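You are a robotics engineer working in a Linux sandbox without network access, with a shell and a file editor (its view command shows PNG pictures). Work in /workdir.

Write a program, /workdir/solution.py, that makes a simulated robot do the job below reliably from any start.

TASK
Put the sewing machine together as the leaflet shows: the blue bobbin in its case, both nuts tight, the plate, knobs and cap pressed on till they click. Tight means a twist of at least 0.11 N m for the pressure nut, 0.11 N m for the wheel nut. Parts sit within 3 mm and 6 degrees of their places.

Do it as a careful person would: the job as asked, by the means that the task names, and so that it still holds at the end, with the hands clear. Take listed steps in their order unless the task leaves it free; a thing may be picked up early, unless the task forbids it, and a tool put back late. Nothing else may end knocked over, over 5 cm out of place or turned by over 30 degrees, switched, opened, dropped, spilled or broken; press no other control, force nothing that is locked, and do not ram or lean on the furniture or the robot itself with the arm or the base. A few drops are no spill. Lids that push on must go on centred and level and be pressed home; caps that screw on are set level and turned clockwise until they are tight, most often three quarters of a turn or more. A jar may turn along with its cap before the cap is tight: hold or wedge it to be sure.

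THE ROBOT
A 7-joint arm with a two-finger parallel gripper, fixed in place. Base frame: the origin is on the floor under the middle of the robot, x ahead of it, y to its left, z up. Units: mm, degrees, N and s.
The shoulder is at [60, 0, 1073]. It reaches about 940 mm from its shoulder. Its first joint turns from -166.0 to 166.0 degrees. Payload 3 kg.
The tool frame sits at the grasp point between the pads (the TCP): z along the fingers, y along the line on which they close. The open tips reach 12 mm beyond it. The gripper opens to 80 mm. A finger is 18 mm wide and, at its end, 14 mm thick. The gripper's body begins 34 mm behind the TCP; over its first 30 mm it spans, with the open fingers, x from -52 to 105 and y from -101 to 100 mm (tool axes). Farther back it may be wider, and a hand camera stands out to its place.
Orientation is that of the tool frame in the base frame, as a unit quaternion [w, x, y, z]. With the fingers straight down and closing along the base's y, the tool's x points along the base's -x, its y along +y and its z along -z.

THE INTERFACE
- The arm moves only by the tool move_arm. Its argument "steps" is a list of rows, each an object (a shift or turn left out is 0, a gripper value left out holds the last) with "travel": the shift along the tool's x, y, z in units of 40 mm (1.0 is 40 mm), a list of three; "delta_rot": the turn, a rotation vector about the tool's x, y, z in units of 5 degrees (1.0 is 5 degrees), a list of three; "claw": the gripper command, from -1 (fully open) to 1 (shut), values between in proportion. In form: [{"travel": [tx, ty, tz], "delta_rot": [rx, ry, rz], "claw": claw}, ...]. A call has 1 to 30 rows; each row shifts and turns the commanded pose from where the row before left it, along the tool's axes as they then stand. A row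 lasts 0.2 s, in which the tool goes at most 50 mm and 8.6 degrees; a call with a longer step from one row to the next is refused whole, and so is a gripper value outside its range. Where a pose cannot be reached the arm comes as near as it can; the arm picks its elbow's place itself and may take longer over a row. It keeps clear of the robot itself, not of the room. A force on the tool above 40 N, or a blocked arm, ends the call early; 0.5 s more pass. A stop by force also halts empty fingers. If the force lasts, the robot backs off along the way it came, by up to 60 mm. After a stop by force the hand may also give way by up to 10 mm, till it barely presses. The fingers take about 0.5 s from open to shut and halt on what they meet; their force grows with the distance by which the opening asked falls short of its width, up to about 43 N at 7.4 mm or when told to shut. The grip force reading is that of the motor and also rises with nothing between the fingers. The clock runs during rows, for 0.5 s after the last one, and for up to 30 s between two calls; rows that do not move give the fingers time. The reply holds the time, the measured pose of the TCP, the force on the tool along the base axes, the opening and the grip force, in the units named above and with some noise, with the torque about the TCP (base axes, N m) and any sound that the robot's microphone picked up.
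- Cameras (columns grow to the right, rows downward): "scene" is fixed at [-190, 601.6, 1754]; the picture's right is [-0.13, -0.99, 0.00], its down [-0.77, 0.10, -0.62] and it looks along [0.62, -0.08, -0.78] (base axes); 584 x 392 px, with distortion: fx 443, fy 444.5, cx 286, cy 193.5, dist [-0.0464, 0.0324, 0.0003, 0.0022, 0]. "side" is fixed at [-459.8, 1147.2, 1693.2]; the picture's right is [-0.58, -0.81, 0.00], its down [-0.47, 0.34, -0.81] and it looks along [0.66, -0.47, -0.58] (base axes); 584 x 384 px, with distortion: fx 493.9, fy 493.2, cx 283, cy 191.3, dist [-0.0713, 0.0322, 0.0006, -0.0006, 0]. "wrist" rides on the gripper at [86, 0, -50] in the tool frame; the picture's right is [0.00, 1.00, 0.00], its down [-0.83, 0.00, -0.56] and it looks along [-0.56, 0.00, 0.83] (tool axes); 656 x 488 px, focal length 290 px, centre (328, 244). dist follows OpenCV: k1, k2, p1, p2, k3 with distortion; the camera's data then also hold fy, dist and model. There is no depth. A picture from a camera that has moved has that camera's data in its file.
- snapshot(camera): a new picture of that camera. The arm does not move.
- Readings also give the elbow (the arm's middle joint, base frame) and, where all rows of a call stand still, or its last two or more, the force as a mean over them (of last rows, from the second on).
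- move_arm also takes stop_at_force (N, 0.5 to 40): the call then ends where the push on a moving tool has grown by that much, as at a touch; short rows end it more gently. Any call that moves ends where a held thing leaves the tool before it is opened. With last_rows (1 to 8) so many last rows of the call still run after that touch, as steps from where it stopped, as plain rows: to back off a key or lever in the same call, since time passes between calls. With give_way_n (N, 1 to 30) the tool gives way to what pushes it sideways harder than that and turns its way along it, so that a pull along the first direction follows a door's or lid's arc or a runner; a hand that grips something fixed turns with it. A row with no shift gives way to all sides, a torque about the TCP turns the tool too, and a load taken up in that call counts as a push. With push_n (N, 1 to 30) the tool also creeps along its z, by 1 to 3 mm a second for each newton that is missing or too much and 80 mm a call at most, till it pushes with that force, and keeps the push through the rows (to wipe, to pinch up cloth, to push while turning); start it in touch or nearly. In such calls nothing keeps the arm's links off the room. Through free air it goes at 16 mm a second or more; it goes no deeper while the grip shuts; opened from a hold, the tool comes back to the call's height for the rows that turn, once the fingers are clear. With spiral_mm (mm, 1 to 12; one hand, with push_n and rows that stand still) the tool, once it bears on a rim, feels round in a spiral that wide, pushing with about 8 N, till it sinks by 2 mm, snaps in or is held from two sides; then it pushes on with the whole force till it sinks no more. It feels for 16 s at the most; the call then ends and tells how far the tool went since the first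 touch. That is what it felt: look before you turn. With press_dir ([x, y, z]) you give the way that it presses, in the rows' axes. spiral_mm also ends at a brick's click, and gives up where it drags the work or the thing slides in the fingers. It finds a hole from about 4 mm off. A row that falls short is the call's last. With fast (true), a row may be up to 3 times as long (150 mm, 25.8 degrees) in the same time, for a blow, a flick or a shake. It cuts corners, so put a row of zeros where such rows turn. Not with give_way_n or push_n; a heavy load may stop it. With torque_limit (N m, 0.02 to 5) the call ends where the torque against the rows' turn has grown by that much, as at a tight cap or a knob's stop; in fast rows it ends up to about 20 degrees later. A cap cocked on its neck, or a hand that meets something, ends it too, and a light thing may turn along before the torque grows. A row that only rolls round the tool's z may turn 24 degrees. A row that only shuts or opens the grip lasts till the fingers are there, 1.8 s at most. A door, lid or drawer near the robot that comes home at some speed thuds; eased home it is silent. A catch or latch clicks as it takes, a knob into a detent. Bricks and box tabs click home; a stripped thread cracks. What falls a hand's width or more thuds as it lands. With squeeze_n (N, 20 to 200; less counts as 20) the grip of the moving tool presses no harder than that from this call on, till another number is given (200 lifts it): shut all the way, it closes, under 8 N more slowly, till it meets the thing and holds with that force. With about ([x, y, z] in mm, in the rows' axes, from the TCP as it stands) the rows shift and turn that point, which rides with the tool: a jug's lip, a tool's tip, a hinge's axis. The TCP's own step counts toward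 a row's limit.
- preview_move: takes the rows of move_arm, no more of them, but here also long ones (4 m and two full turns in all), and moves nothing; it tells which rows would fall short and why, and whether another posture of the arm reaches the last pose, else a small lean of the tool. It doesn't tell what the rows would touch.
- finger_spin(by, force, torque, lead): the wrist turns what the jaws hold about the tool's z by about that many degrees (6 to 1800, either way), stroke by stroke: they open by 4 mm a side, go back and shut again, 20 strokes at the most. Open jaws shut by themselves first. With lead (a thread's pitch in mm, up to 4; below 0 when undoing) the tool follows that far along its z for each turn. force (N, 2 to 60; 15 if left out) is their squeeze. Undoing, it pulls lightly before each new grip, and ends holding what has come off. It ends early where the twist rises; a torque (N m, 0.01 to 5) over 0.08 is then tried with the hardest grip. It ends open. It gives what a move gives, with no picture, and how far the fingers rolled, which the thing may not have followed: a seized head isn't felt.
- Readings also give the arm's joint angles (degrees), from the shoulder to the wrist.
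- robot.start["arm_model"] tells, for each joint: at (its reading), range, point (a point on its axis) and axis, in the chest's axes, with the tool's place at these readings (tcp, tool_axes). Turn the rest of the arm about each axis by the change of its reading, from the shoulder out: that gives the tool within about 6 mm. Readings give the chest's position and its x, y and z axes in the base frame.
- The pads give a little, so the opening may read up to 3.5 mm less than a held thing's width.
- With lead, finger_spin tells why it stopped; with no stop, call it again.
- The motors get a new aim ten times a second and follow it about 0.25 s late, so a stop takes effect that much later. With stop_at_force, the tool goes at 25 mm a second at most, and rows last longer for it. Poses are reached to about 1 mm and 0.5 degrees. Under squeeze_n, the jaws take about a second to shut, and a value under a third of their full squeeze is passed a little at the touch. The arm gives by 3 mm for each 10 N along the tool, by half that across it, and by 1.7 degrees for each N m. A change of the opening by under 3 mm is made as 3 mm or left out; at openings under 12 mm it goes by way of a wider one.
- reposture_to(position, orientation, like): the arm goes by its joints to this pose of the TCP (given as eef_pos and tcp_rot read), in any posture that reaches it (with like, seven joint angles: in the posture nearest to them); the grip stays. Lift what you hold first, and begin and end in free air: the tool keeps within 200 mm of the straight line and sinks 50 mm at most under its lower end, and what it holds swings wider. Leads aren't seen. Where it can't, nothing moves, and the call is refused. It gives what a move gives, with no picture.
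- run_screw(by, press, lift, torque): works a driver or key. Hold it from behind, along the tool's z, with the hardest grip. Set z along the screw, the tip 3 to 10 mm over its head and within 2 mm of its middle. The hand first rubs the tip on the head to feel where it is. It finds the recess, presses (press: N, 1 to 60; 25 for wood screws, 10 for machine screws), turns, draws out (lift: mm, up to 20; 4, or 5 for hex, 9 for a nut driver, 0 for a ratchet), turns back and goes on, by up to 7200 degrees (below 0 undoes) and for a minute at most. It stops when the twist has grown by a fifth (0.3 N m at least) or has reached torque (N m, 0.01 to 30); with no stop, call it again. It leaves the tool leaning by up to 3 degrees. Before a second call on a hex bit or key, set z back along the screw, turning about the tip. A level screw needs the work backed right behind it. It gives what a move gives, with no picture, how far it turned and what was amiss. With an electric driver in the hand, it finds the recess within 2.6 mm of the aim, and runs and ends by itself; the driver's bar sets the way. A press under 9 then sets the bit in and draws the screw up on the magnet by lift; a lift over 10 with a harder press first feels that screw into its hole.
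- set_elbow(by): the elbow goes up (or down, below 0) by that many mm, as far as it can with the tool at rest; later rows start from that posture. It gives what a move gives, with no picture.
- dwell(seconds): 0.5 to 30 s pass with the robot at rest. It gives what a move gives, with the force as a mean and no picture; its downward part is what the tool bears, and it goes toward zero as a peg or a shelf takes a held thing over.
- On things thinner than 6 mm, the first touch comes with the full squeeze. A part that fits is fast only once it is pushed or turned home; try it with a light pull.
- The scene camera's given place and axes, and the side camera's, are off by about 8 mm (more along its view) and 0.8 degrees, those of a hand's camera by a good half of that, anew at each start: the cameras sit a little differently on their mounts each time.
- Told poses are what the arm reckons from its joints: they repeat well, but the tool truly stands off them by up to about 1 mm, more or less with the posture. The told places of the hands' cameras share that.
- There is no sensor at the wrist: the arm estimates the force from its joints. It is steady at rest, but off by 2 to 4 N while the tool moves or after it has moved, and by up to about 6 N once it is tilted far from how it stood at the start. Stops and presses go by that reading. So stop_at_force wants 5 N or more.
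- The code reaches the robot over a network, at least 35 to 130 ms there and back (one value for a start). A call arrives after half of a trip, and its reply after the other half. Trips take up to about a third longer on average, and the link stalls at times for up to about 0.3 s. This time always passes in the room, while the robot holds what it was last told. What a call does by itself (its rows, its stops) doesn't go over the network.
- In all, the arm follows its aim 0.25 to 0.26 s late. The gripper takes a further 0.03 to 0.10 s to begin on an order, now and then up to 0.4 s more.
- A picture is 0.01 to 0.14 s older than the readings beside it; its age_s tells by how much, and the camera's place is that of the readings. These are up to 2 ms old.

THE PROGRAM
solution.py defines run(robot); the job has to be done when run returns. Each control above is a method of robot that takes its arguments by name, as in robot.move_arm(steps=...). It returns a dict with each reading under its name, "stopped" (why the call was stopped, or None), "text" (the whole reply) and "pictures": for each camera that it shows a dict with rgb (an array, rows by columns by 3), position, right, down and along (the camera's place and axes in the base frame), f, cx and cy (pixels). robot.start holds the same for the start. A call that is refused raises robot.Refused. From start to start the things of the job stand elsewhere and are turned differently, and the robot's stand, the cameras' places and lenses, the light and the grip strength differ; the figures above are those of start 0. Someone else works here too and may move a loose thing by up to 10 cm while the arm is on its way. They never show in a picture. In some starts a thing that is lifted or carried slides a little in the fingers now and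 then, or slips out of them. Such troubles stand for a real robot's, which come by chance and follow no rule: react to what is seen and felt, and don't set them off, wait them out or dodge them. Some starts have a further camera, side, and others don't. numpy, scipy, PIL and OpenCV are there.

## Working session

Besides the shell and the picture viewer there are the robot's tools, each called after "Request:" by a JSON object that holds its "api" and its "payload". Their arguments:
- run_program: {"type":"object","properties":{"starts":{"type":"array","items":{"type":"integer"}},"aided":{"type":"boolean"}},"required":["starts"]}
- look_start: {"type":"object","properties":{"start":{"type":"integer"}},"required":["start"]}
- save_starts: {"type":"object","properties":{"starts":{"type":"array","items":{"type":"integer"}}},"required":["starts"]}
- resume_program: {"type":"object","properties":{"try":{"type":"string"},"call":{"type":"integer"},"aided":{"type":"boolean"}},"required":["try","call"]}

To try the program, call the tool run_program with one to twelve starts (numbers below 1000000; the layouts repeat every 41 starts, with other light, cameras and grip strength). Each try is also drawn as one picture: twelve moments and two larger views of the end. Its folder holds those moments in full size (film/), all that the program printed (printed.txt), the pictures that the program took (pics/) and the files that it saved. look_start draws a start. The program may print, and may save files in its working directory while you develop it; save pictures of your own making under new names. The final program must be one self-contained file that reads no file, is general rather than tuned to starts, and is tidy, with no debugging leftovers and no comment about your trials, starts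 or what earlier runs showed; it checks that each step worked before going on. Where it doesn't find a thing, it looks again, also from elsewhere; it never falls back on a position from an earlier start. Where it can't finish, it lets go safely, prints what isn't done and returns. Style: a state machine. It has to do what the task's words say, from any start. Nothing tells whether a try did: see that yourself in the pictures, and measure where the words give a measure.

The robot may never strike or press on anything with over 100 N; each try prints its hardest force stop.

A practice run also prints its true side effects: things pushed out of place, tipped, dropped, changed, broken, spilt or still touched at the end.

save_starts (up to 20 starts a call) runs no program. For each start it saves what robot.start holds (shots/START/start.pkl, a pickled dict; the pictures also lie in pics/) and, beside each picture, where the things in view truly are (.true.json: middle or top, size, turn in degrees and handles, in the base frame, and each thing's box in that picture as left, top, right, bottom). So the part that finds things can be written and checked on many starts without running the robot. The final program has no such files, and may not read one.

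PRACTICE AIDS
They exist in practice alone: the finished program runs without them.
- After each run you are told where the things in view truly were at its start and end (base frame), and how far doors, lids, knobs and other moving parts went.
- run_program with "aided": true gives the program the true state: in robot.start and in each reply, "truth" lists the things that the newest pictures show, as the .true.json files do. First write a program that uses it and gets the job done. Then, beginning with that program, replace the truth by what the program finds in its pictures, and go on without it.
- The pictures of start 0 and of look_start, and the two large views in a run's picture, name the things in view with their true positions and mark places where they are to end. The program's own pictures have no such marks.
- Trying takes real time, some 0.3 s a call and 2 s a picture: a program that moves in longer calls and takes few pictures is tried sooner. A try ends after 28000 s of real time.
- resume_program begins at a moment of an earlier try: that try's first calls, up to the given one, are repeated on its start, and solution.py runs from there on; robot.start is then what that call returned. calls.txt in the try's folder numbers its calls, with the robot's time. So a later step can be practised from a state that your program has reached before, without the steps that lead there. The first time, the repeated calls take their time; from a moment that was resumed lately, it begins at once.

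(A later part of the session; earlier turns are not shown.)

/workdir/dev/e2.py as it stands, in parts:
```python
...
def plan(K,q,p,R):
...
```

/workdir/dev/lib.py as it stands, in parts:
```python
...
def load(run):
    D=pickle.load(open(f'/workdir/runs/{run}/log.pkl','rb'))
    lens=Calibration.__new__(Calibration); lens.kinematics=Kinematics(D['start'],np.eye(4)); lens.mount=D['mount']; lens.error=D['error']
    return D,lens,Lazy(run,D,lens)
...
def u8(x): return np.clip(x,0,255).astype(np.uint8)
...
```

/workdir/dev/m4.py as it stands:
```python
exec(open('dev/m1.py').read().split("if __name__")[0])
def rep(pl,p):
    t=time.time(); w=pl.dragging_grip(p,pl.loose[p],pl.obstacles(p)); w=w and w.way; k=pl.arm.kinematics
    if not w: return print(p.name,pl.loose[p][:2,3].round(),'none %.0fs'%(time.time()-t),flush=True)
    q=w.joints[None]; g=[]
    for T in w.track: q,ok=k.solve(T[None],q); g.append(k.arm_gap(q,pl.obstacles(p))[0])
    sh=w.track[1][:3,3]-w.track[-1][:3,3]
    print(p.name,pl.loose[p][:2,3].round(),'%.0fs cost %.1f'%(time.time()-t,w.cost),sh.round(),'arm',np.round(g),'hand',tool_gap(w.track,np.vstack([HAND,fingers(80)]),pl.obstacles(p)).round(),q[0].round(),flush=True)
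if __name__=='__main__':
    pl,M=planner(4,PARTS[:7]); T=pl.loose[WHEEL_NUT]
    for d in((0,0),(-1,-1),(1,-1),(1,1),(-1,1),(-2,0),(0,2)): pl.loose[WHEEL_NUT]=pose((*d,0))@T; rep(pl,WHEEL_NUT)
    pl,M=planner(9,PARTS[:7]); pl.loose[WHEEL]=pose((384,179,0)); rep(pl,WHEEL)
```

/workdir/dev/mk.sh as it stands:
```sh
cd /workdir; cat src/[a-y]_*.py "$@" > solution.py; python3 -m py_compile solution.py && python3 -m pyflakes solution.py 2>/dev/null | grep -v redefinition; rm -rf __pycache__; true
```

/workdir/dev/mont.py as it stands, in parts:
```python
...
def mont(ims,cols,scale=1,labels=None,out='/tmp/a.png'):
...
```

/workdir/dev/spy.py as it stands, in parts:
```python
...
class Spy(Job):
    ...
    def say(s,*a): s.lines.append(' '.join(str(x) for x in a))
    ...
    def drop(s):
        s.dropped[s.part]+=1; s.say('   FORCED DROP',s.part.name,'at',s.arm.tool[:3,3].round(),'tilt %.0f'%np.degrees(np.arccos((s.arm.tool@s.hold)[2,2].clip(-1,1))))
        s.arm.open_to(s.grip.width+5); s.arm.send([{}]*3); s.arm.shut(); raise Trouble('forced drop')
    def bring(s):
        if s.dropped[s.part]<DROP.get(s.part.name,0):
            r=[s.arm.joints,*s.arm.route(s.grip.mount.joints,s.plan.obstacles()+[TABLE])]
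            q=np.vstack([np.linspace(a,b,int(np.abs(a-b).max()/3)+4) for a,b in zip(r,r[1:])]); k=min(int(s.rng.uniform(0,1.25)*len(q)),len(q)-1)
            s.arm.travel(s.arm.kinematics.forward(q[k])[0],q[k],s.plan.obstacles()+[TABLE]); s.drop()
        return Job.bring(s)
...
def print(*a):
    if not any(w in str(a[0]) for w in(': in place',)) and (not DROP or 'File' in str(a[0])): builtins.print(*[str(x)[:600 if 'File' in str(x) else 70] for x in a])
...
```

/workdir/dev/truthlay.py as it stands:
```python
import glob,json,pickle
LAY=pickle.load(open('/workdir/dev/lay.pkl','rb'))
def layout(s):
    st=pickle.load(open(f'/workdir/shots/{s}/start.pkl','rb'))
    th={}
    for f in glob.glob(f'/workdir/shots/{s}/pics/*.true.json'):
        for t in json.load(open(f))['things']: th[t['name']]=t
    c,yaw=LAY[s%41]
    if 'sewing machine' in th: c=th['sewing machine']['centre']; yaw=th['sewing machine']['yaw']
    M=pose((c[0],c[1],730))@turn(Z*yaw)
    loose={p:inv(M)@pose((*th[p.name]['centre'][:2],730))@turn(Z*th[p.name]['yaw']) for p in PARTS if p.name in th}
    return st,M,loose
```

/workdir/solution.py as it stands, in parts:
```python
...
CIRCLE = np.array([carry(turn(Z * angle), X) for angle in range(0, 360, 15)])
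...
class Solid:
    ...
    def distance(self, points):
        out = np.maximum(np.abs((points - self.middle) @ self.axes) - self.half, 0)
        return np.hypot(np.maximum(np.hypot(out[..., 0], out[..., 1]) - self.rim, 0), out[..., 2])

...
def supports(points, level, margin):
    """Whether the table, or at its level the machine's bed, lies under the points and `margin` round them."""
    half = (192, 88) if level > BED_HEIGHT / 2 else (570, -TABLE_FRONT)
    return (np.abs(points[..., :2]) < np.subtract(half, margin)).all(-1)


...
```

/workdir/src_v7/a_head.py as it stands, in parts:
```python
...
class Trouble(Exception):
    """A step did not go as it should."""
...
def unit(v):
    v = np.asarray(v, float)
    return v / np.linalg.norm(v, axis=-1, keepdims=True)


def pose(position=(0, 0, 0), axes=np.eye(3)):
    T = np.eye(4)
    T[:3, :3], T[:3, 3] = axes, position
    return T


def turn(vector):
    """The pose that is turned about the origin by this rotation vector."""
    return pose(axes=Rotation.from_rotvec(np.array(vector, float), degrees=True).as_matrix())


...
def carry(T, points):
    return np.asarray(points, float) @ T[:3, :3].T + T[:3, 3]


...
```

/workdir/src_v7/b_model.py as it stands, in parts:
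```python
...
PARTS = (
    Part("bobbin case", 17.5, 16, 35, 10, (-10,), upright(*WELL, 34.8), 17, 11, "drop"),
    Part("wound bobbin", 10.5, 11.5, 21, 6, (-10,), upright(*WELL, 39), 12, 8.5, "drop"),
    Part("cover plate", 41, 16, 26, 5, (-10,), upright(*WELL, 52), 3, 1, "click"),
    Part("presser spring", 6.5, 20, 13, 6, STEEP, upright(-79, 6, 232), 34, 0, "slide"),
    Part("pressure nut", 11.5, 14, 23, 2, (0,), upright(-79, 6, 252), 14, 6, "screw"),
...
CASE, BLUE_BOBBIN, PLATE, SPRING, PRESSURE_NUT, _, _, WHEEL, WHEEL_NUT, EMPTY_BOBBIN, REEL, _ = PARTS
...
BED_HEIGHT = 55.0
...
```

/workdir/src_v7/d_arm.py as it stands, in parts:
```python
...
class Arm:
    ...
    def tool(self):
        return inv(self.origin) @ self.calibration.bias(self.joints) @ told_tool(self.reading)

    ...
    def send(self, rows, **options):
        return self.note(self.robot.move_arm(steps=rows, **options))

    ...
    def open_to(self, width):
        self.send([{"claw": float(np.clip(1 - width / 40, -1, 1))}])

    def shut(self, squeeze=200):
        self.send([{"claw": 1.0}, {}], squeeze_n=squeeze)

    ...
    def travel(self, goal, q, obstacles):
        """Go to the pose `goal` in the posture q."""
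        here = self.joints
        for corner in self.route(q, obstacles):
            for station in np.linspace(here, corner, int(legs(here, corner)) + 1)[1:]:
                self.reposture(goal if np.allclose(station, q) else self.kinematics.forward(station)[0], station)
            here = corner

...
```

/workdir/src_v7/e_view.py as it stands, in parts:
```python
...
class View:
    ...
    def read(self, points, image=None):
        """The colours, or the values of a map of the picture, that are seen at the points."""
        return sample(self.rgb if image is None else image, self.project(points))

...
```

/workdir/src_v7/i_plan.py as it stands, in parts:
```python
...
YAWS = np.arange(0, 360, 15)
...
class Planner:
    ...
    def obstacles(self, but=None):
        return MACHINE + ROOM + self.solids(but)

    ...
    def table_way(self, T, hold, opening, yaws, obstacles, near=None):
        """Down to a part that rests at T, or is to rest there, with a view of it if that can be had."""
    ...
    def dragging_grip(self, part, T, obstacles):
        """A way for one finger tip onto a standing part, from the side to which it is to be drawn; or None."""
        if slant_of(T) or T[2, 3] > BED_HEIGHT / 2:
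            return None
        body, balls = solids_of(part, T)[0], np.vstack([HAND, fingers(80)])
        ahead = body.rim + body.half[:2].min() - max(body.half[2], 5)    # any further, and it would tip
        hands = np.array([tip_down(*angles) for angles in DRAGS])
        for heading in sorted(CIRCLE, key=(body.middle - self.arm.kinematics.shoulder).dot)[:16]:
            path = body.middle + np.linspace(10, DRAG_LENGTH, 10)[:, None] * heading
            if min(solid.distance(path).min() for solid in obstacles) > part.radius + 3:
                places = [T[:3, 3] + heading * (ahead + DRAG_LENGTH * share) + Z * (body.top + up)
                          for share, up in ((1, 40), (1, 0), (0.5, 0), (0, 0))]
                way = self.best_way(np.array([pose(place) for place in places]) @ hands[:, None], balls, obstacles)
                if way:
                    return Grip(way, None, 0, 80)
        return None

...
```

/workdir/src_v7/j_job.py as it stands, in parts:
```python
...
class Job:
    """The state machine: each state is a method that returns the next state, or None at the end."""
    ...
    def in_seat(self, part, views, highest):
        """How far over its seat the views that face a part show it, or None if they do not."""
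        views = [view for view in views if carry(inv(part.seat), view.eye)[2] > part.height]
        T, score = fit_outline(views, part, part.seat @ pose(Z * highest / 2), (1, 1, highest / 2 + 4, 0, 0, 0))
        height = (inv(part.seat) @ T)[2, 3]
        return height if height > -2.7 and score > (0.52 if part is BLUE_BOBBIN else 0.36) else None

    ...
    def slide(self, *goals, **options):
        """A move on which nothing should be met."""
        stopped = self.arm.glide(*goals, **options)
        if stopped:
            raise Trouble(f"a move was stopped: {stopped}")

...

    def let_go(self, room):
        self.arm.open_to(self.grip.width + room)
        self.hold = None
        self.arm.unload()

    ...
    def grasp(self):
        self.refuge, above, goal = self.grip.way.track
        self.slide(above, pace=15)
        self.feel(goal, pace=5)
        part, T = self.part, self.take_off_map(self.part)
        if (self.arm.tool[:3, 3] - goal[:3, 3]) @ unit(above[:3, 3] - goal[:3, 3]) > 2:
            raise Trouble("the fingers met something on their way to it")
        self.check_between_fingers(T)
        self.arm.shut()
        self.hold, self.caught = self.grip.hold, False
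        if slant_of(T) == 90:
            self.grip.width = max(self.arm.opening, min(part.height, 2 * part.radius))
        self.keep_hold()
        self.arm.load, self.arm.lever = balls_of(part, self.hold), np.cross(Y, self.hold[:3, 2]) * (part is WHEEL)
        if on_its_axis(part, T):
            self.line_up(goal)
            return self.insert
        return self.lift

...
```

```bash
cd /workdir; for r in runs/048_*; do echo $r; grep -E 'FORCED|SKIP|TROUBLE|SLIP' $r/spy.txt | grep -v 'forced drop' | sed 's/FORCED DROP/D/; s/TROUBLE/T/' | tr -s ' ' | cut -c1-75 | uniq -c -w 30 | tr -s ' ' | tr '\n' ';'; echo; done
```

```text
runs/048_start14
 1 D bobbin case at [-162. -7. 188.] tilt 0; 1 T choose the hand cannot get at it 278.4 ; 1 T grope a move was stopped: stopped in row 2: the force on the tool passed; 2 T choose the hand cannot get at it 696.7 ; 1 SKIP bobbin case [-154.07 -11.97 49.78] 150; 1 D wound bobbin at [-284. 14. 79.] tilt 0; 1 T verify it is not seen in its place 1118.2 (0.24, array([2.2, 0.4, 7.2]),; 1 T choose it is not found 1326.1 ; 1 T choose it is not found 1557.1 ; 1 T choose it is not found 1759.3 ; 1 SKIP wound bobbin [-145.58 -10.57 56.78] 0; 1 D cover plate at [-422. -60. 73.] tilt 2; 5 T insert it stops 9 mm short 2081.1 ; 1 SKIP cover plate [-338.77 -177.98 7.78] 0; 1 D presser spring at [-79. 6. 324.] tilt 0; 1 D pressure nut at [ 34. -167. 237.] tilt 0; 1 D stitch knob at [ 112. -117. 165.] tilt 77; 1 D tension knob at [ -75. -101. 166.] tilt 90; 2 T choose the hand cannot get at it 3369.7 ; 1 T choose it is not found 3618.6 ; 1 T choose it is not found 3761.8 ; 1 SKIP tension knob [-122.22 26.89 68.78] 90; 1 D hand wheel at [292. 4. 200.] tilt 78; 1 SLIP hand wheel carried 2.0..3.5 s at [298. -53. 155.]; 1 T bring the arm was stopped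 on its way: the held thing left the tool; the ; 1 D wheel nut at [ 238. -154. 200.] tilt 86; 1 T choose it is not found 4462.0 ;
runs/048_start22
 1 D bobbin case at [-249. -83. 89.] tilt 1; 1 D wound bobbin at [-155. -12. 110.] tilt 0; 1 D cover plate at [-289. -37. 78.] tilt 0; 1 D presser spring at [-79. 6. 324.] tilt 0; 1 D pressure nut at [-79. 6. 319.] tilt 0; 1 D stitch knob at [-125. -155. 77.] tilt 11; 1 D tension knob at [ -79. -222. 73.] tilt 11; 1 D hand wheel at [280. -1. 200.] tilt 90; 1 T choose it is not found 1045.3 ; 1 T choose it is not found 1323.2 ; 1 T choose it is not found 1548.5 ; 1 T choose it is not found 1770.7 ; 1 SKIP hand wheel [221.38 -1.11 46.48] 47; 1 D wheel nut at [264. -0. 200.] tilt 90; 1 T choose it is not found 2360.8 ; 1 T choose it is not found 2595.8 ; 1 T choose it is not found 2859.9 ; 1 T choose it is not found 3090.2 ; 1 SKIP wheel nut [372.02 319.2 15.48] 90; 1 D empty bobbin at [-23. 6. 358.] tilt 0; 1 T choose it is not found 3523.6 ; 1 T choose the hand cannot get at it 3627.7 ; 1 T choose it is not found 3838.1 ; 1 T choose it is not found 4054.0 ; 1 SKIP empty bobbin [-43.05 417.51 10.48] 90; 1 D thread reel at [ 46. -108. 290.] tilt 2; 1 D reel cap at [ 24. 0. 338.] tilt 0;
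runs/048_start27
 1 D bobbin case at [-282. -106. 81.] tilt 2; 1 D wound bobbin at [-155. -12. 110.] tilt 0; 1 D cover plate at [-266. -93. 88.] tilt 2; 7 T grasp the fingers met something on their way to it 368.6 (0.44, array([ ; 1 T grasp it is not in the fingers 868.3 (0.21, array([ 0.9, -4.8, 0. ]), 97; 1 T choose it is not found 1162.7 ; 1 SKIP cover plate [166.56 81.88 349.76] 42; 11 T grasp the fingers met something on their way to it 1311.0 (0.5, array([ ; 1 SKIP presser spring [278.09 -66.94 9.76] 0; 11 T grasp the fingers met something on their way to it 1983.5 (0.54, array([; 1 SKIP pressure nut [-184.81 -141.36 6.76] 0; 1 T approach it is no longer where it was 2758.6 (0.15, array([-6.8, -5. , 0; 1 T choose it is not found 2964.2 ; 1 T choose it is not found 3131.1 ; 1 T choose it is not found 3359.4 ; 1 T choose it is not found 3523.9 ; 1 T search no free way for the arm 3757.2 ;
runs/048_start33
 1 D bobbin case at [-262. -49. 82.] tilt 0; 1 D wound bobbin at [-108. -170. 112.] tilt 3; 1 SLIP cover plate carried 0.0..2.1 s at [-352. -68. 73.]; 1 T lift a move was stopped: stopped in row 7: the held thing left the tool;; 1 D cover plate at [-202. -18. 105.] tilt 0; 9 T grasp it is not in the fingers 369.4 (0.47, array([-2.9, -0.1, 0. ]), 47; 1 SKIP cover plate [-310.74 1.66 7.79] 180; 1 D presser spring at [ 81. -179. 126.] tilt 0; 1 D pressure nut at [-198. -98. 247.] tilt 1; 1 T choose it is not found 853.6 ; 1 T choose it is not found 1000.6 ; 1 T choose it is not found 1118.7 ; 1 T choose it is not found 1225.8 ; 1 SKIP pressure nut [ -395.3 -1341.11 -718.21] 90; 1 D stitch knob at [ 114. -108. 126.] tilt 90; 1 D tension knob at [ -75. -101. 166.] tilt 90; 1 D hand wheel at [317. 8. 69.] tilt 21; 1 D wheel nut at [270. -33. 162.] tilt 69; 1 SLIP wheel nut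 carried 0.0..1.5 s at [381. -53. 56.]; 1 T lift a move was stopped: stopped in row 6: the held thing left the tool;; 1 D empty bobbin at [-251. 74. 362.] tilt 0; 1 D thread reel at [ 45. -12. 354.] tilt 0; 1 T choose it is not found 2867.2 ; 1 T choose it is not found 2983.7 ; 1 T choose it is not found 3089.3 ; 1 T choose it is not found 3211.2 ; 1 SKIP thread reel [ 145.92 -421.32 -714.21] 90; 1 D reel cap at [ 302. -118. 293.] tilt 0;
```

```bash
cd /workdir; grep -n -A14 'FORCED DROP cover' runs/048_start27/spy.txt | grep -v suspect | cut -c1-170; cat > dev/m6.py <<'E'
exec(open('dev/lib.py').read())
D,lens,V=load('048_start27'); ims=[]; lab=[]
ks=[k for k,l in enumerate(D['log']) if 'cover plate' in l['name']]
for k in ks[:3]+ks[8:11]: ims.append(u8(V[k].rgb)); lab.append(V[k].name)
D,lens,V=load('048_start33')
ks=[k for k,l in enumerate(D['log']) if l['name'] in('approach cover plate','grasp cover plate')]
for k in ks[4:6]: ims.append(u8(V[k].rgb)); lab.append(V[k].name)
mont(ims,4,.55,lab)
E
python3 dev/m6.py
```

```text
33:   FORCED DROP cover plate at [-266.  -93.   88.] tilt 2
34-   TROUBLE bring forced drop 286.3 
35-#181 back_off cover plate 
36-#181 search_seat cover plate [ 0.46 -0.26  0.26] 0.74 3v true [-0.85 -1.27  0.01] 0
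37-   !moved empty bobbin [-288.  -77.    6.] -> [-293.  -70.    6.] tilt 0 in search
38-   !moved cover plate [-361. -165.    8.] -> [-285.  -96.   15.] tilt 15 in search
43-      EXAMINED cover plate 3 v r16 0.29 [-285.  -93.    8.] 0 true [-285.  -96.   15.] 15
44-      EXAMINED cover plate 3 v r13 0.30 [-286.  -93.    8.] 0 true [-285.  -96.   15.] 15
45-#217 search cover plate took 67 missing []
46-#217 choose cover plate lean 45 ASIDE 0 cost 4.3
47-#225 grasp cover plate w23.2 g0.5
```

View /tmp/a.png

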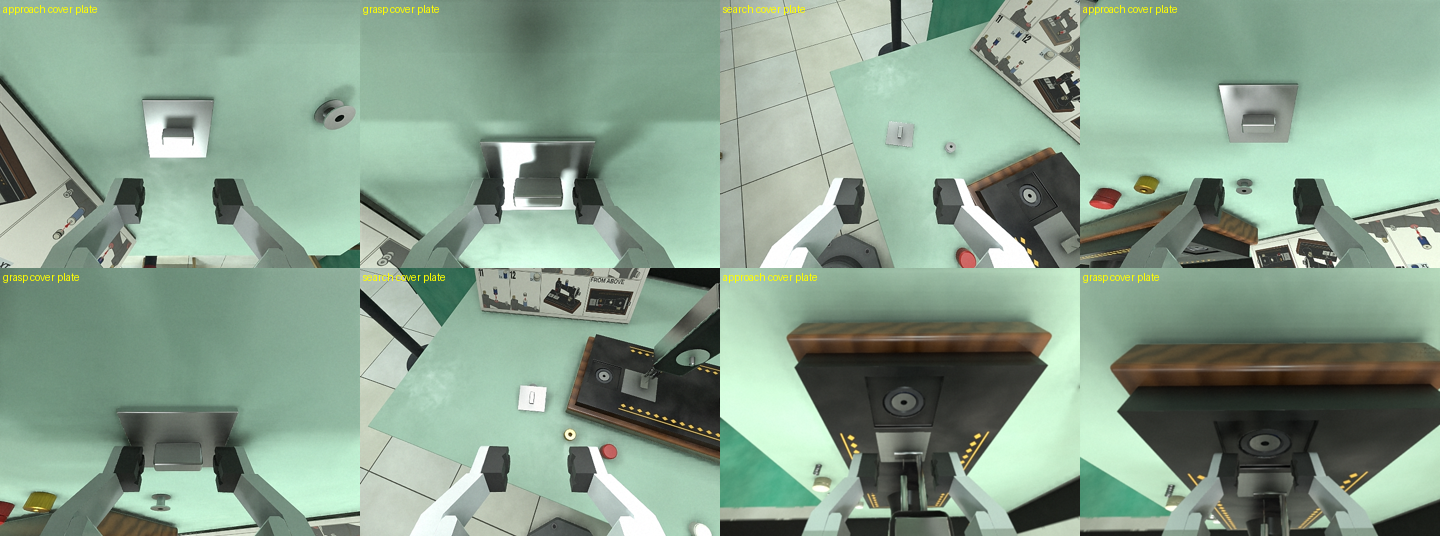

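```bash
cd /workdir; sed -n '47,200p' runs/048_start27/spy.txt | grep -vE 'suspect|back_off|search_seat|#[0-9]+ search ' | cut -c1-130 | head -52; grep -A12 'FORCED DROP cover' runs/048_start33/spy.txt | grep search_seat | cut -c1-120;  grep -h 'verify cover' runs/03[0-5]*/spy.txt | awk '{print $(NF-7), $(NF-6)}' | grep -o '0\.[0-9]* [0-9]v' | cut -c1-4 | sort | tr '\n' ' '
```

```text
#225 grasp cover plate w23.2 g0.5
   TROUBLE grasp the fingers met something on their way to it 368.6 (0.44, array([ 1. , -0.6,  0. ]), 44)
      EXAMINED cover plate 3 v r15 0.30 [-286.  -94.    8.] 0 true [-285.  -96.   15.] 15
#253 choose cover plate lean 45 ASIDE 0 cost 3.2
#261 grasp cover plate w22.9 g0.1
   TROUBLE grasp the fingers met something on their way to it 437.4 (0.45, array([ 2.5, -0.1,  0. ]), 51)
      EXAMINED cover plate 3 v r16 0.30 [-285.  -94.    8.] 0 true [-285.  -96.   15.] 15
#288 choose cover plate lean 45 ASIDE 0 cost 3.6
#297 grasp cover plate w22.9 g0.0
   TROUBLE grasp the fingers met something on their way to it 507.0 (0.44, array([ 1.8, -0.2,  0. ]), 58)
      EXAMINED cover plate 3 v r15 0.30 [-286.  -93.    8.] 0 true [-286.  -96.   15.] 15
#323 choose cover plate lean 45 ASIDE 0 cost 3.6
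#332 grasp cover plate w22.9 g0.0
   TROUBLE grasp the fingers met something on their way to it 569.7 (0.46, array([1.9, 0.1, 0. ]), 65)
      EXAMINED cover plate 3 v r15 0.29 [-286.  -93.    8.] 0 true [-286.  -96.   15.] 15
#361 choose cover plate lean 45 ASIDE 0 cost 3.7
#370 grasp cover plate w23.1 g0.1
   TROUBLE grasp the fingers met something on their way to it 641.0 (0.44, array([ 0.8, -0.2,  0. ]), 72)
      EXAMINED cover plate 3 v r15 0.29 [-287.  -92.    8.] 0 true [-286.  -94.   15.] 15
      EXAMINED cover plate 3 v r13 0.30 [-286.  -92.    8.] 0 true [-286.  -94.   15.] 15
#406 choose cover plate lean 45 ASIDE 0 cost 4.1
#415 grasp cover plate w22.9 g0.0
   TROUBLE grasp the fingers met something on their way to it 724.5 (0.44, array([2.1, 0.4, 0. ]), 82)
      EXAMINED cover plate 3 v r15 0.30 [-287.  -92.    8.] 0 true [-286.  -94.   15.] 15
#445 choose cover plate lean 45 ASIDE 0 cost 4.3
#454 grasp cover plate w22.9 g0.3
   TROUBLE grasp the fingers met something on their way to it 798.1 (0.47, array([2.1, 0.3, 0. ]), 89)
      EXAMINED cover plate 3 v r15 0.29 [-287.  -91.    8.] 0 true [-287.  -94.   15.] 15
#483 choose cover plate lean 0 ASIDE 0 cost 0.2
#492 grasp cover plate w42.9 g34.2
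   TROUBLE grasp it is not in the fingers 868.3 (0.21, array([ 0.9, -4.8,  0. ]), 97)
   !moved empty bobbin [-295.  -67.    6.] -> [-295.  -70.    6.] tilt 0 in search
   !moved cover plate [-287.  -94.   15.] -> [-204. -180.  255.] tilt 60 in search
   REFUSED reposture_to search it found no way there; nothing moved [ 84.6   0.4  -5.6 137.8 130.5  17.9  30.2] [ 53.   5.  23. 13
   !moved cover plate [-204. -180.  255.] -> [-193.  -61.  271.] tilt 29 in search
   !moved cover plate [-193.  -61.  271.] -> [-341. -179.  262.] tilt 56 in search
   !moved cover plate [-341. -179.  262.] -> [-149. -205.  114.] tilt 21 in search
   !moved cover plate [-149. -205.  114.] -> [-144. -143.  114.] tilt 21 in search
   !moved cover plate [-144. -143.  114.] -> [-212. -200.  114.] tilt 21 in search
      EXAMINED cover plate 3 v r17 0.09 [-193. -190.    8.] 180 true [-212. -200.  114.] 21
   !moved cover plate [-212. -200.  114.] -> [ -82. -224.  114.] tilt 21 in search
   !moved cover plate [ -82. -224.  114.] -> [-144. -220.  115.] tilt 21 in search
   !moved cover plate [-144. -220.  115.] -> [ -76. -162.  114.] tilt 21 in search
      EXAMINED wheel nut 3 v r9 0.11 [-123. -204.    8.] 0 true [ 267. -148.    8.] 0
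   !moved cover plate [ -76. -162.  114.] -> [-222. -286.  114.] tilt 21 in search
   !moved cover plate [-222. -286.  114.] -> [-217. -223.  114.] tilt 21 in search
   !moved cover plate [-217. -223.  114.] -> [-285. -281.  114.] tilt 21 in search
      EXAMINED wheel nut 3 v r6 0.12 [-249. -262.    8.] 0 true [ 267. -148.    8.] 0
   !moved cover plate [-285. -281.  114.] -> [  7. -78. 467.] tilt 32 in search
   !moved cover plate [  7. -78. 467.] -> [-156.  -95.  344.] tilt 42 in search
   !moved cover plate [-156.  -95.  344.] -> [ -96. -196.  258.] tilt 76 in search
   !moved cover plate [ -96. -196.  258.] -> [  81. -185.  277.] tilt 43 in search
   !moved cover plate [-355.  -67.    8.] -> [-311.    2.    8.] tilt 180 in search_seat
#230 search_seat cover plate [ 1.1   0.78 -0.44] 0.37 3v true [-156.74   13.66  -52.21] 180
#254 search_seat cover plate [-0.54  0.8  -0.3 ] 0.38 3v true [-156.74   13.66  -52.21] 180
0.67 0.69 0.70 0.70 0.70 0.71 0.72 0.72 0.73 0.73 
```

```bash
cd /workdir; python3 - <<'E'
p='src/j_job.py'; s=open(p).read()
s=s.replace("(0.52 if part is BLUE_BOBBIN else 0.36)","(0.52 if part in (BLUE_BOBBIN, PLATE) else 0.36)")
s=s.replace('''        self.arm.open_to(self.grip.width + room)
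''','''        self.arm.open_to(max(self.grip.width + room, self.arm.opening + 4 * pressing))
''') if 0 else s
s=s.replace('''    def let_go(self, room):
        self.arm.open_to(self.grip.width + room)
''','''    def let_go(self, room):
        gripping = self.arm.reading["gripper_force"] > 10
        self.arm.open_to(max(self.grip.width, self.arm.opening * gripping) + room)
''')
s=s.replace('''        if (self.arm.tool[:3, 3] - goal[:3, 3]) @ unit(above[:3, 3] - goal[:3, 3]) > 2:
            raise Trouble("the fingers met something on their way to it")
''','''        short = (self.arm.tool[:3, 3] - goal[:3, 3]) @ unit(above[:3, 3] - goal[:3, 3])
        if short > 2:
            if short > 15 or self.attempts[part] < 2 or T[2, 3] > BED_HEIGHT / 2:
                raise Trouble("the fingers met something on their way to it")
            self.grip.mount = None      # it may lie askew on another part: set it down flat first
''')
open(p,'w').write(s)
E
grep -n "gripper_force" src/*.py; python3 - <<'E'
import pickle,collections,numpy as np
D=pickle.load(open('/workdir/runs/048_start33/log.pkl','rb'))
prev=None; out=collections.defaultdict(list)
for t in D['trace']:
    if prev and t[1] in('release','back_off') and prev[1]!=t[1]: out[t[1]].append((t[2][:7],prev[6].get('grip_width'),prev[6].get('gripper_force')))
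    prev=t
print(out['release']); print(out['back_off'][:14])
E
```

```text
src/j_job.py:216:        gripping = self.arm.reading["gripper_force"] > 10
[('bobbin ', 33.7, 27.1), ('wound b', 20.1, 27.2), ('presser', 12.2, 27.6), ('stitch ', 37.1, 27.1), ('tension', 26.9, 26.1), ('hand wh', 33.7, 27.2), ('wheel n', 39.4, 0.1), ('empty b', 20.1, 26.9), ('reel ca', 24.8, 26.9)]
[('bobbin ', 0.0, 18.8), ('wound b', 0.0, 21.2), ('cover p', 0.0, 20.9), ('cover p', 0.0, 20.4), ('cover p', 0.0, 21.0), ('cover p', 0.0, 21.0), ('cover p', 0.0, 20.8), ('cover p', 0.0, 21.3), ('cover p', 0.0, 20.7), ('cover p', 0.0, 20.9), ('cover p', 0.0, 21.1), ('cover p', 0.0, 21.1), ('cover p', 0.0, 21.3), ('presser', 0.0, 19.6)]
```

```bash
cd /workdir; cat > dev/drop3.py <<'E'
DROP={p.name:1 for p in PARTS[:3]}; ONLY=tuple(DROP); MAXCALLS=650
Spy.finish=Job.finish
Spy.to_do=property(lambda s:[p for p in PARTS if p not in s.plan.mounted])
_ch=Spy.choose
Spy.choose=lambda s: None if PLATE in s.plan.mounted else _ch(s)
E
sh dev/mk.sh dev/spy.py dev/drop3.py
```

```text
(no output)
```

Request:
{"api": "run_program", "payload": {"starts": [27], "aided": true}}

```text
start 27: the program ran to its end; ended at 444 s after 280 calls; force stops 0; side effects: none; picture: runs/049_start27/film.png
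truly, at the start (base frame, mm): bobbin case middle [83.0, 648.0, 738.0], turned -155.0 degrees; wound bobbin middle [267.0, 353.0, 736.0], turned 88.0 degrees; presser spring middle [581.0, 267.0, 740.0], turned 134.0 degrees; hand wheel middle [775.0, 374.0, 748.0], turned 51.0 degrees; thread reel middle [451.0, 162.0, 752.0], turned -127.0 degrees; empty bobbin middle [183.0, 664.0, 736.0], turned -43.0 degrees; cover plate middle [257.0, 766.0, 738.0], turned -45.0 degrees; pressure nut middle [208.0, 543.0, 737.0], turned -94.0 degrees; tension knob middle [260.0, 481.0, 740.0], turned 26.0 degrees; stitch knob middle [542.0, 150.0, 741.0], turned -49.0 degrees; wheel nut middle [524.0, 221.0, 738.0], turned -135.0 degrees; reel cap middle [328.0, 304.0, 737.0], turned -102.0 degrees
truly, at the end (base frame, mm): bobbin case middle [322.0, 616.0, 773.0], turned 145.0 degrees; wound bobbin middle [322.0, 616.0, 775.0], turned 48.0 degrees; presser spring middle [581.0, 267.0, 740.0], turned 134.0 degrees; hand wheel middle [775.0, 374.0, 748.0], turned 51.0 degrees; thread reel middle [451.0, 162.0, 752.0], turned -127.0 degrees; empty bobbin middle [244.0, 884.0, 736.0], turned -150.0 degrees; cover plate middle [322.0, 616.0, 790.0], turned -45.0 degrees; pressure nut middle [208.0, 543.0, 737.0], turned -94.0 degrees; tension knob middle [260.0, 481.0, 740.0], turned 26.0 degrees; stitch knob middle [542.0, 150.0, 741.0], turned -49.0 degrees; wheel nut middle [524.0, 221.0, 738.0], turned -135.0 degrees; reel cap middle [328.0, 304.0, 737.0], turned -102.0 degrees; sewing machine middle [438.0, 516.0, 872.0], turned -45.0 degrees
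rss 312 cpu 84
```

```bash
cd /workdir; grep -A60 'FORCED DROP cover' runs/049_start27/spy.txt | grep -vE 'suspect|back_off|search_seat|#[0-9]+ search ' | cut -c1-130 | head -30
```

```text
   FORCED DROP cover plate at [-267.  -93.   87.] tilt 2
   TROUBLE bring forced drop 340.9 
   !moved empty bobbin [-287.  -77.    6.] -> [-400.  122.    6.] tilt 0 in search
   !moved cover plate [-361. -165.    8.] -> [-272. -106.    8.] tilt 0 in search
      EXAMINED empty bobbin 3 v r9 0.56 [-399.  122.    6.] 0 true [-400.  122.    6.] 0
      EXAMINED cover plate 3 v r27 0.57 [-271. -106.    8.] 0 true [-272. -106.    8.] 0
#251 choose cover plate lean 10 direct cost 0.4
#260 grasp cover plate w25.5 g33.8
   hold cover plate t4 est [-0.    0.    0.29] -0.0 true [ 1.8   0.68 -0.05] 0
#268 insert cover plate h1.7 F[ 1.34  2.48 -0.8 ] off[0. 0.]
   #269 press move_arm snap  {}
#270 press cover plate h-0.7 F[2.4  0.29 1.4 ] off[0. 0.]
#280 verify cover plate [0.3  0.24 0.03] 0.74 2v true [-1.1   0.03 -0.05] 0
#280 choose cover plate lean 10 direct cost 0.4
```

```bash
cd /workdir; cat > dev/askew.py <<'E'
ONLY=('cover plate','hand wheel'); MAXCALLS=520
Spy.to_do=property(lambda s:[PLATE,WHEEL][sum(p in s.plan.mounted for p in(PLATE,WHEEL)):]+[p for p in PARTS if p not in(PLATE,WHEEL)] if s.state!='survey' else list(PARTS))
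def _bring(s):
    if s.dropped[s.part]: 
        if s.part is WHEEL: raise KeyError('done')
        return Job.bring(s)
    under=[p for p in (EMPTY_BOBBIN,BLUE_BOBBIN,PRESSURE_NUT) ] if s.part is PLATE else [PARTS[11],WHEEL_NUT,EMPTY_BOBBIN]
    for u in under:
        a=s.rng.uniform(0,360); off=carry(turn(Z*a),X)*(20 if s.part is PLATE else 36)
        way=s.plan.table_way(pose(s.plan.loose[u][:3,3]+off+Z*(u.height+2)),s.hold,s.grip.opening,YAWS,s.plan.obstacles(u))
        if way: break
    s.travel(way); s.slide(way.track[-1],pace=8); s.arm.open_to(70); s.arm.send([{}]*3); s.slide(way.track[0],pace=8)
    s.dropped[s.part]+=1; s.say('   FORCED DROP',s.part.name,'on',u.name); s.arm.shut(); raise Trouble('forced drop')
Spy.bring=_bring; Spy.finish=Job.finish
E
sh dev/mk.sh dev/spy.py dev/askew.py
```

```text
(no output)
```

Request:
{"api": "run_program", "payload": {"starts": [27,12], "aided": true}}

```text
start 27: the program ran to its end; ended at 1062 s after 521 calls; force stops 2, the hardest at 40 N; side effects: none; picture: runs/050_start27/film.png
truly, at the start (base frame, mm): bobbin case middle [83.0, 648.0, 738.0], turned -155.0 degrees; wound bobbin middle [267.0, 353.0, 736.0], turned 88.0 degrees; presser spring middle [581.0, 267.0, 740.0], turned 134.0 degrees; hand wheel middle [775.0, 374.0, 748.0], turned 51.0 degrees; thread reel middle [451.0, 162.0, 752.0], turned -127.0 degrees; empty bobbin middle [183.0, 664.0, 736.0], turned -43.0 degrees; cover plate middle [257.0, 766.0, 738.0], turned -45.0 degrees; pressure nut middle [208.0, 543.0, 737.0], turned -94.0 degrees; tension knob middle [260.0, 481.0, 740.0], turned 26.0 degrees; stitch knob middle [542.0, 150.0, 741.0], turned -49.0 degrees; wheel nut middle [524.0, 221.0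, 738.0], turned -135.0 degrees; reel cap middle [328.0, 304.0, 737.0], turned -102.0 degrees
truly, at the end (base frame, mm): bobbin case middle [83.0, 648.0, 738.0], turned -155.0 degrees; wound bobbin middle [238.0, 420.0, 736.0], turned 78.0 degrees; presser spring middle [581.0, 267.0, 740.0], turned 134.0 degrees; hand wheel middle [347.0, 277.0, 756.0], turned -70.0 degrees; thread reel middle [451.0, 162.0, 752.0], turned -127.0 degrees; empty bobbin middle [183.0, 663.0, 736.0], turned -43.0 degrees; cover plate middle [322.0, 616.0, 790.0], turned 135.0 degrees; pressure nut middle [208.0, 543.0, 737.0], turned -94.0 degrees; tension knob middle [260.0, 481.0, 740.0], turned 26.0 degrees; stitch knob middle [542.0, 150.0, 741.0], turned -49.0 degrees; wheel nut middle [524.0, 221.0, 738.0], turned -135.0 degrees; reel cap middle [325.0, 309.0, 738.0], turned -103.0 degrees; sewing machine middle [438.0, 516.0, 872.0], turned -45.0 degrees
cover plate: forced drop
cover plate: it is not found
hand wheel: forced drop
hand wheel: the fingers met something on their way to it
hand wheel: it is not in the fingers
=q.tolist()))
                                                ^^^^^^^^^^^^^^^^
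  File "solution.py", line 2132, in f
    if s.spy.calls>MAXCALLS: raise KeyError('call cap')
                             ^^^^^^^^^^^^^^^^^^^^^^^^^^
KeyError: 'call cap'

rss 399 cpu 346

start 12: the program ran to its end; ended at 1237 s after 501 calls; force stops 1, the hardest at 40 N; side effects: none; picture: runs/050_start12/film.png
truly, at the start (base frame, mm): bobbin case middle [205.0, 461.0, 738.0], turned -66.0 degrees; wound bobbin middle [281.0, 728.0, 736.0], turned 52.0 degrees; presser spring middle [27.0, 628.0, 740.0], turned -97.0 degrees; hand wheel middle [617.0, 240.0, 748.0], turned -89.0 degrees; thread reel middle [473.0, 146.0, 752.0], turned 48.0 degrees; empty bobbin middle [145.0, 647.0, 736.0], turned -1.0 degrees; cover plate middle [186.0, 715.0, 738.0], turned -167.0 degrees; pressure nut middle [74.0, 529.0, 737.0], turned 35.0 degrees; tension knob middle [190.0, 391.0, 740.0], turned 103.0 degrees; stitch knob middle [590.0, 62.0, 741.0], turned -167.0 degrees; wheel nut middle [525.0, 179.0, 738.0], turned 52.0 degrees; reel cap middle [360.0, 326.0, 737.0], turned 115.0 degrees
truly, at the end (base frame, mm): bobbin case middle [205.0, 461.0, 738.0], turned -66.0 degrees; wound bobbin middle [281.0, 728.0, 736.0], turned 52.0 degrees; presser spring middle [27.0, 628.0, 740.0], turned -97.0 degrees; hand wheel middle [367.0, 317.0, 766.0], turned 82.0 degrees; thread reel middle [473.0, 146.0, 752.0], turned 48.0 degrees; empty bobbin middle [140.0, 641.0, 736.0], turned -4.0 degrees; cover plate middle [286.0, 581.0, 790.0], turned 135.0 degrees; pressure nut middle [74.0, 529.0, 737.0], turned 35.0 degrees; tension knob middle [190.0, 391.0, 740.0], turned 103.0 degrees; stitch knob middle [590.0, 62.0, 741.0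], turned -167.0 degrees; wheel nut middle [525.0, 179.0, 738.0], turned 52.0 degrees; reel cap middle [402.0, 319.0, 737.0], turned 139.0 degrees; sewing machine middle [403.0, 481.0, 872.0], turned -45.0 degrees
cover plate: forced drop
cover plate: the fingers met something on their way to it
hand wheel: a move was stopped: stopped in row 7: the force on the too
hand wheel: forced drop
hand wheel: it is not found
hand wheel: it is not found
hand wheel: it is not found
Not done: hand wheel, bobbin case, wound bobbin, presser spring, press
rss 395 cpu 626
```

```bash
cd /workdir; for r in runs/050*; do echo $r; grep -A300 'FORCED DROP cover' $r/spy.txt | grep -vE 'suspect|back_off|search_seat|#[0-9]+ search |forced drop|hold |press |insert ' | tr -s ' ' | cut -c1-100 | head -36; done
```

```text
runs/050_start12
 FORCED DROP cover plate on empty bobbin
 !moved empty bobbin [-301. -65. 6.] -> [-302. -70. 6.] tilt 2 in search
 !moved cover plate [-320. 12. 8.] -> [-301. -41. 16.] tilt 15 in search
 EXAMINED cover plate 3 v r19 0.31 [-304. -42. 8.] 0 true [-301. -41. 16.] 15
#70 choose cover plate lean 15 ASIDE 0 cost 4.2
#77 grasp cover plate w40.3 g0.9
 TROUBLE grasp the fingers met something on their way to it 129.7 (0.35, array([-0.2, -1.8, 0. ]), 1
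 EXAMINED cover plate 3 v r19 0.31 [-305. -42. 8.] 0 true [-302. -42. 16.] 15
#101 choose cover plate lean 30 ASIDE 0 cost 4.9
 !moved cover plate [-302. -42. 16.] -> [-305. -41. 17.] tilt 19 in grasp
#112 grasp cover plate w9.7 g30.5
#119 set_down cover plate 
 !moved empty bobbin [-302. -70. 6.] -> [-300. -73. 6.] tilt 0 in search
 !moved cover plate [-305. -41. 17.] -> [-420. -59. 8.] tilt 0 in search
 EXAMINED cover plate 3 v r27 0.54 [-420. -59. 8.] 0 true [-420. -59. 8.] 0
#143 choose cover plate lean 10 direct cost 1.1
#153 grasp cover plate w25.5 g30.6
#173 verify cover plate [0.18 0. 0.32] 0.73 2v true [-0.49 0.03 -0.29] 0
#173 choose hand wheel lean 0 direct cost 1.1
#184 grasp hand wheel w33.8 g30.9
 #189 bring move_arm stopped in row 7: the force on the tool passed its limit at 40 N (the readings 
 TROUBLE bring a move was stopped: stopped in row 7: the force on the tool passed its limit at 40 N 
#198 set_down hand wheel 
 !moved hand wheel [321. -19. 18.] -> [337. 2. 18.] tilt 0 in search
 !moved reel cap [ 78. -140. 7.] -> [ 117. -148. 7.] tilt 0 in search
 EXAMINED hand wheel 3 v r47 0.64 [337. 2. 18.] 0 true [337. 2. 18.] 0
 EXAMINED reel cap 3 v r14 0.55 [ 117. -147. 8.] 0 true [ 117. -148. 7.] 0
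#234 choose hand wheel lean 0 direct cost 1.6
#245 grasp hand wheel w33.8 g30.9
 FORCED DROP hand wheel on reel cap
 !moved hand wheel [337. 2. 18.] -> [ 89. -141. 36.] tilt 24 in search
 !moved reel cap [ 117. -148. 7.] -> [ 113. -115. 7.] tilt 0 in search
 EXAMINED hand wheel 3 v r27 0.28 [ 90. -129. 18.] 180 true [ 89. -141. 36.] 24
#316 choose hand wheel lean 0 direct cost 1.6
 TROUBLE choose it is not found 610.3 
 EXAMINED hand wheel 3 v r27 0.28 [ 89. -129. 18.] 180 true [ 89. -141. 36.] 24
runs/050_start27
 FORCED DROP cover plate on empty bobbin
 !moved cover plate [ -21. -164. 8.] -> [-280. -56. 16.] tilt 17 in search
 EXAMINED cover plate 3 v r16 0.28 [-284. -57. 8.] 0 true [-280. -56. 16.] 17
 EXAMINED cover plate 3 v r8 0.28 [-282. -57. 8.] 0 true [-280. -56. 16.] 17
 EXAMINED cover plate 3 v r7 0.29 [-284. -57. 8.] 0 true [-280. -56. 16.] 17
 EXAMINED wound bobbin 3 v r11 0.57 [ -75. -210. 6.] 0 true [ -75. -210. 6.] 0
 EXAMINED cover plate 3 v r6 0.11 [160. 49. 63.] 0 true [-280. -56. 16.] 17
 EXAMINED cover plate 3 v r5 0.28 [-284. -57. 8.] 0 true [-280. -56. 16.] 17
 EXAMINED cover plate 3 v r6 0.14 [150. 57. 63.] 180 true [-280. -56. 16.] 17
 EXAMINED cover plate 3 v r6 0.20 [147. 48. 63.] 0 true [-280. -56. 16.] 17
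#244 choose cover plate lean 10 direct cost 1.0
 TROUBLE choose it is not found 466.2 
 EXAMINED cover plate 3 v r17 0.27 [-283. -56. 8.] 0 true [-280. -56. 16.] 17
 EXAMINED cover plate 3 v r6 0.27 [-283. -57. 8.] 0 true [-280. -56. 16.] 17
 EXAMINED cover plate 3 v r10 0.28 [-284. -57. 8.] 0 true [-280. -56. 16.] 17
 EXAMINED cover plate 3 v r7 0.10 [177. 49. 63.] 0 true [-280. -56. 16.] 17
 EXAMINED cover plate 3 v r7 0.29 [-283. -57. 8.] 0 true [-280. -56. 16.] 17
#344 choose cover plate lean 10 direct cost 3.2
 !moved empty bobbin [-287. -76. 6.] -> [-287. -76. 8.] tilt 16 in grasp
#354 grasp cover plate w25.3 g34.0
#362 set_down cover plate 
 !moved empty bobbin [-287. -76. 8.] -> [-286. -77. 6.] tilt 0 in search
 !moved cover plate [-279. -55. 16.] -> [ 2. -175. 8.] tilt 0 in search
 EXAMINED cover plate 3 v r27 0.59 [ 2. -175. 8.] 0 true [ 2. -175. 8.] 0
#387 choose cover plate lean 10 direct cost 0.8
#396 grasp cover plate w25.5 g34.4
#417 verify cover plate [-0.18 -0.06 -0.16] 0.76 2v true [-0.49 0.02 -0.3 ] 0
#417 choose hand wheel lean 40 direct cost 1.2
#430 grasp hand wheel w33.4 g33.7
 FORCED DROP hand wheel on reel cap
 !moved hand wheel [337. 138. 18.] -> [ 104. -234. 26.] tilt 10 in search
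 !moved reel cap [ 71. -228. 7.] -> [ 66. -227. 7.] tilt 0 in search
 EXAMINED hand wheel 3 v r31 0.36 [ 102. -235. 18.] 0 true [ 104. -234. 26.] 10
#465 choose hand wheel lean 0 direct cost 1.8
 #471 grasp move_arm stopped in row 5: the force on the tool passed its limit at 40 N (the readings 
#472 grasp hand wheel w48.4 g0.0
```

```bash
cd /workdir; python3 - <<'E'
p='src/i_plan.py'; s=open(p).read()
s=s.replace('''        for heading in sorted(CIRCLE, key=(body.middle - self.arm.kinematics.shoulder).dot)[:16]:
''','''        outward = unit((body.middle - self.arm.kinematics.shoulder) * (1, 1, 0))
        for heading in sorted(CIRCLE[CIRCLE @ outward < 0.5], key=outward.dot):
''')
open(p,'w').write(s)
E
sh dev/mk.sh; diff dev/final_v7.py solution.py; awk 'length>120' solution.py; timeout 200 python3 dev/m4.py 2>&1 | head -2 | cut -c1-150
```

```text
240a241,247
> def tip_down(yaw, tilt, lean):
>     """The open hand, with the lowest corner of its finger tips at the origin."""
>     hand = turn(Z * yaw) @ turn(X * tilt) @ leaning(lean)
>     corners = carry(hand, lattice((-9, 9), (-54, 54), (12,)))
>     return pose(-corners[corners[:, 2].argmin()]) @ hand
> 
> 
1194a1202,1204
> # The hand's yaw, tilt and lean as one finger tip draws a part over the table, and how far it draws it.
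> DRAGS = lattice(np.arange(0, 360, 2.5), (-44, -41, -38, -20, 20, 38, 41, 44), (15, 30, 45, 48, 51, 54, 57))
> DRAG_LENGTH = 100.0
1326c1336
<             yaws = YAWS if abs(slant) == 180 else (180 * (swing < 0),)
---
>             yaws = YAWS if abs(slant) == 180 else (0, 180) if part in REVERSIBLE else (180 * (swing < 0),)
1353a1364,1381
>     def dragging_grip(self, part, T, obstacles):
>         """A way for one finger tip onto a standing part, from the side to which it is to be drawn; or None."""
>         if slant_of(T) or T[2, 3] > BED_HEIGHT / 2:
>             return None
>         body, balls = solids_of(part, T)[0], np.vstack([HAND, fingers(80)])
>         ahead = body.rim + body.half[:2].min() - max(body.half[2], 5)    # any further, and it would tip
>         hands = np.array([tip_down(*angles) for angles in DRAGS])
>         outward = unit((body.middle - self.arm.kinematics.shoulder) * (1, 1, 0))
>         for heading in sorted(CIRCLE[CIRCLE @ outward < 0.5], key=outward.dot):
>             path = body.middle + np.linspace(10, DRAG_LENGTH, 10)[:, None] * heading
>             if min(solid.distance(path).min() for solid in obstacles) > part.radius + 3:
>                 places = [T[:3, 3] + heading * (ahead + DRAG_LENGTH * share) + Z * (body.top + up)
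>                           for share, up in ((1, 40), (1, 0), (0.5, 0), (0, 0))]
>                 way = self.best_way(np.array([pose(place) for place in places]) @ hands[:, None], balls, obstacles)
>                 if way:
>                     return Grip(way, None, 0, 80)
>         return None
> 
1592c1620
<         return height if height > -2.7 and score > (0.52 if part is BLUE_BOBBIN else 0.36) else None
---
>         return height if height > -2.7 and score > (0.52 if part in (BLUE_BOBBIN, PLATE) else 0.36) else None
1634c1662,1663
<         self.arm.open_to(self.grip.width + room)
---
>         gripping = self.arm.reading["gripper_force"] > 10
>         self.arm.open_to(max(self.grip.width, self.arm.opening * gripping) + room)
1725c1754,1755
<         if self.part is WHEEL and self.choose_aside(self.plan.shut_in_by_wheel()):
---
>         shut_in = self.plan.shut_in_by_wheel() if self.part is WHEEL else []
>         if self.choose_aside(shut_in, self.plan.shifting_grip):
1726a1757,1758
>         if self.choose_aside(shut_in, self.plan.dragging_grip):
>             return self.drag
1728c1760
<         if self.grip or self.choose_aside(self.plan.in_the_way(self.part)):
---
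>         if self.grip or self.choose_aside(self.plan.in_the_way(self.part), self.plan.shifting_grip):
1729a1762,1763
>         if self.choose_aside([self.part], self.plan.dragging_grip):
>             return self.drag
1734,1735c1768,1769
<     def choose_aside(self, parts):
<         """Choose the first of the parts that can be taken, to move it out of the way."""
---
>     def choose_aside(self, parts, find_grip):
>         """Choose the first of the parts for which there is a grip of this kind, to move it to a better place."""
1738c1772
<             grip = self.attempts[part] < ATTEMPTS / 2 and self.plan.shifting_grip(part, T, obstacles)
---
>             grip = self.attempts[part] < ATTEMPTS / 2 and find_grip(part, T, obstacles)
1767,1768c1801,1805
<         if (self.arm.tool[:3, 3] - goal[:3, 3]) @ unit(above[:3, 3] - goal[:3, 3]) > 2:
<             raise Trouble("the fingers met something on their way to it")
---
>         short = (self.arm.tool[:3, 3] - goal[:3, 3]) @ unit(above[:3, 3] - goal[:3, 3])
>         if short > 2:
>             if short > 15 or self.attempts[part] < 2 or T[2, 3] > BED_HEIGHT / 2:
>                 raise Trouble("the fingers met something on their way to it")
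>             self.grip.mount = None      # it may lie askew on another part: set it down flat first
1797a1835,1847
> 
>     def drag(self):
>         """Press one finger tip on the part and draw it over the table."""
>         self.attempts[self.part] += 1
>         self.arm.open_to(self.grip.opening)
>         self.travel(self.grip.way)
>         self.refuge, end, _, start = self.grip.way.track
>         self.take_off_map(self.part)
>         self.slide(pose(Z * 8) @ end, pose(Z * 8) @ start, pace=6)
>         self.feel(pose(Z * -6) @ start)
>         self.slide(end @ inv(start) @ self.arm.aim, pace=4)
>         self.retreat()
>         return self.search
wheel nut [178. 150.] 4s cost 11.7 [ 87. -50.   0.] arm [60. 60. 52. 15.] hand [17. 34. 22.  4.] [ 15.  81.   6.  39.  58.  78. 111.]
wheel nut [177. 149.] 4s cost 10.6 [ 87. -50.   0.] arm [60. 60. 57. 20.] hand [18. 35. 21.  4.] [ 15.  81.   4.  39.  61.  79. 109.]
```

```bash
cd /workdir; python3 - <<'E'
p='src/i_plan.py'; s=open(p).read()
s=s.replace('''            if min(solid.distance(path).min() for solid in obstacles) > part.radius + 3:
''','''            room = min(solid.distance(path).min() for solid in obstacles) - part.radius
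            if room > 3 and supports(path, 0, part.radius + 20).all():
''')
open(p,'w').write(s)
E
sh dev/mk.sh; timeout 200 python3 dev/m4.py 2>&1 | sed -n '1p;$p' | cut -c1-150; cp solution.py dev/final_v8.py; rm -rf src_v8; cp -r src src_v8; grep -c . solution.py; grep -n -i -E 'spy|debug|truth|trial|open\(' solution.py
```

```text
wheel nut [178. 150.] 4s cost 11.7 [ 87. -50.   0.] arm [60. 60. 52. 15.] hand [17. 34. 22.  4.] [ 15.  81.   6.  39.  58.  78. 111.]
hand wheel [384. 179.] 2s cost 2.1 [-26. -97.   0.] arm [60. 51. 60. 46.] hand [33. 40. 49. 60.] [-25.  82.  11.  42.  70.  31. 100.]
1726
```

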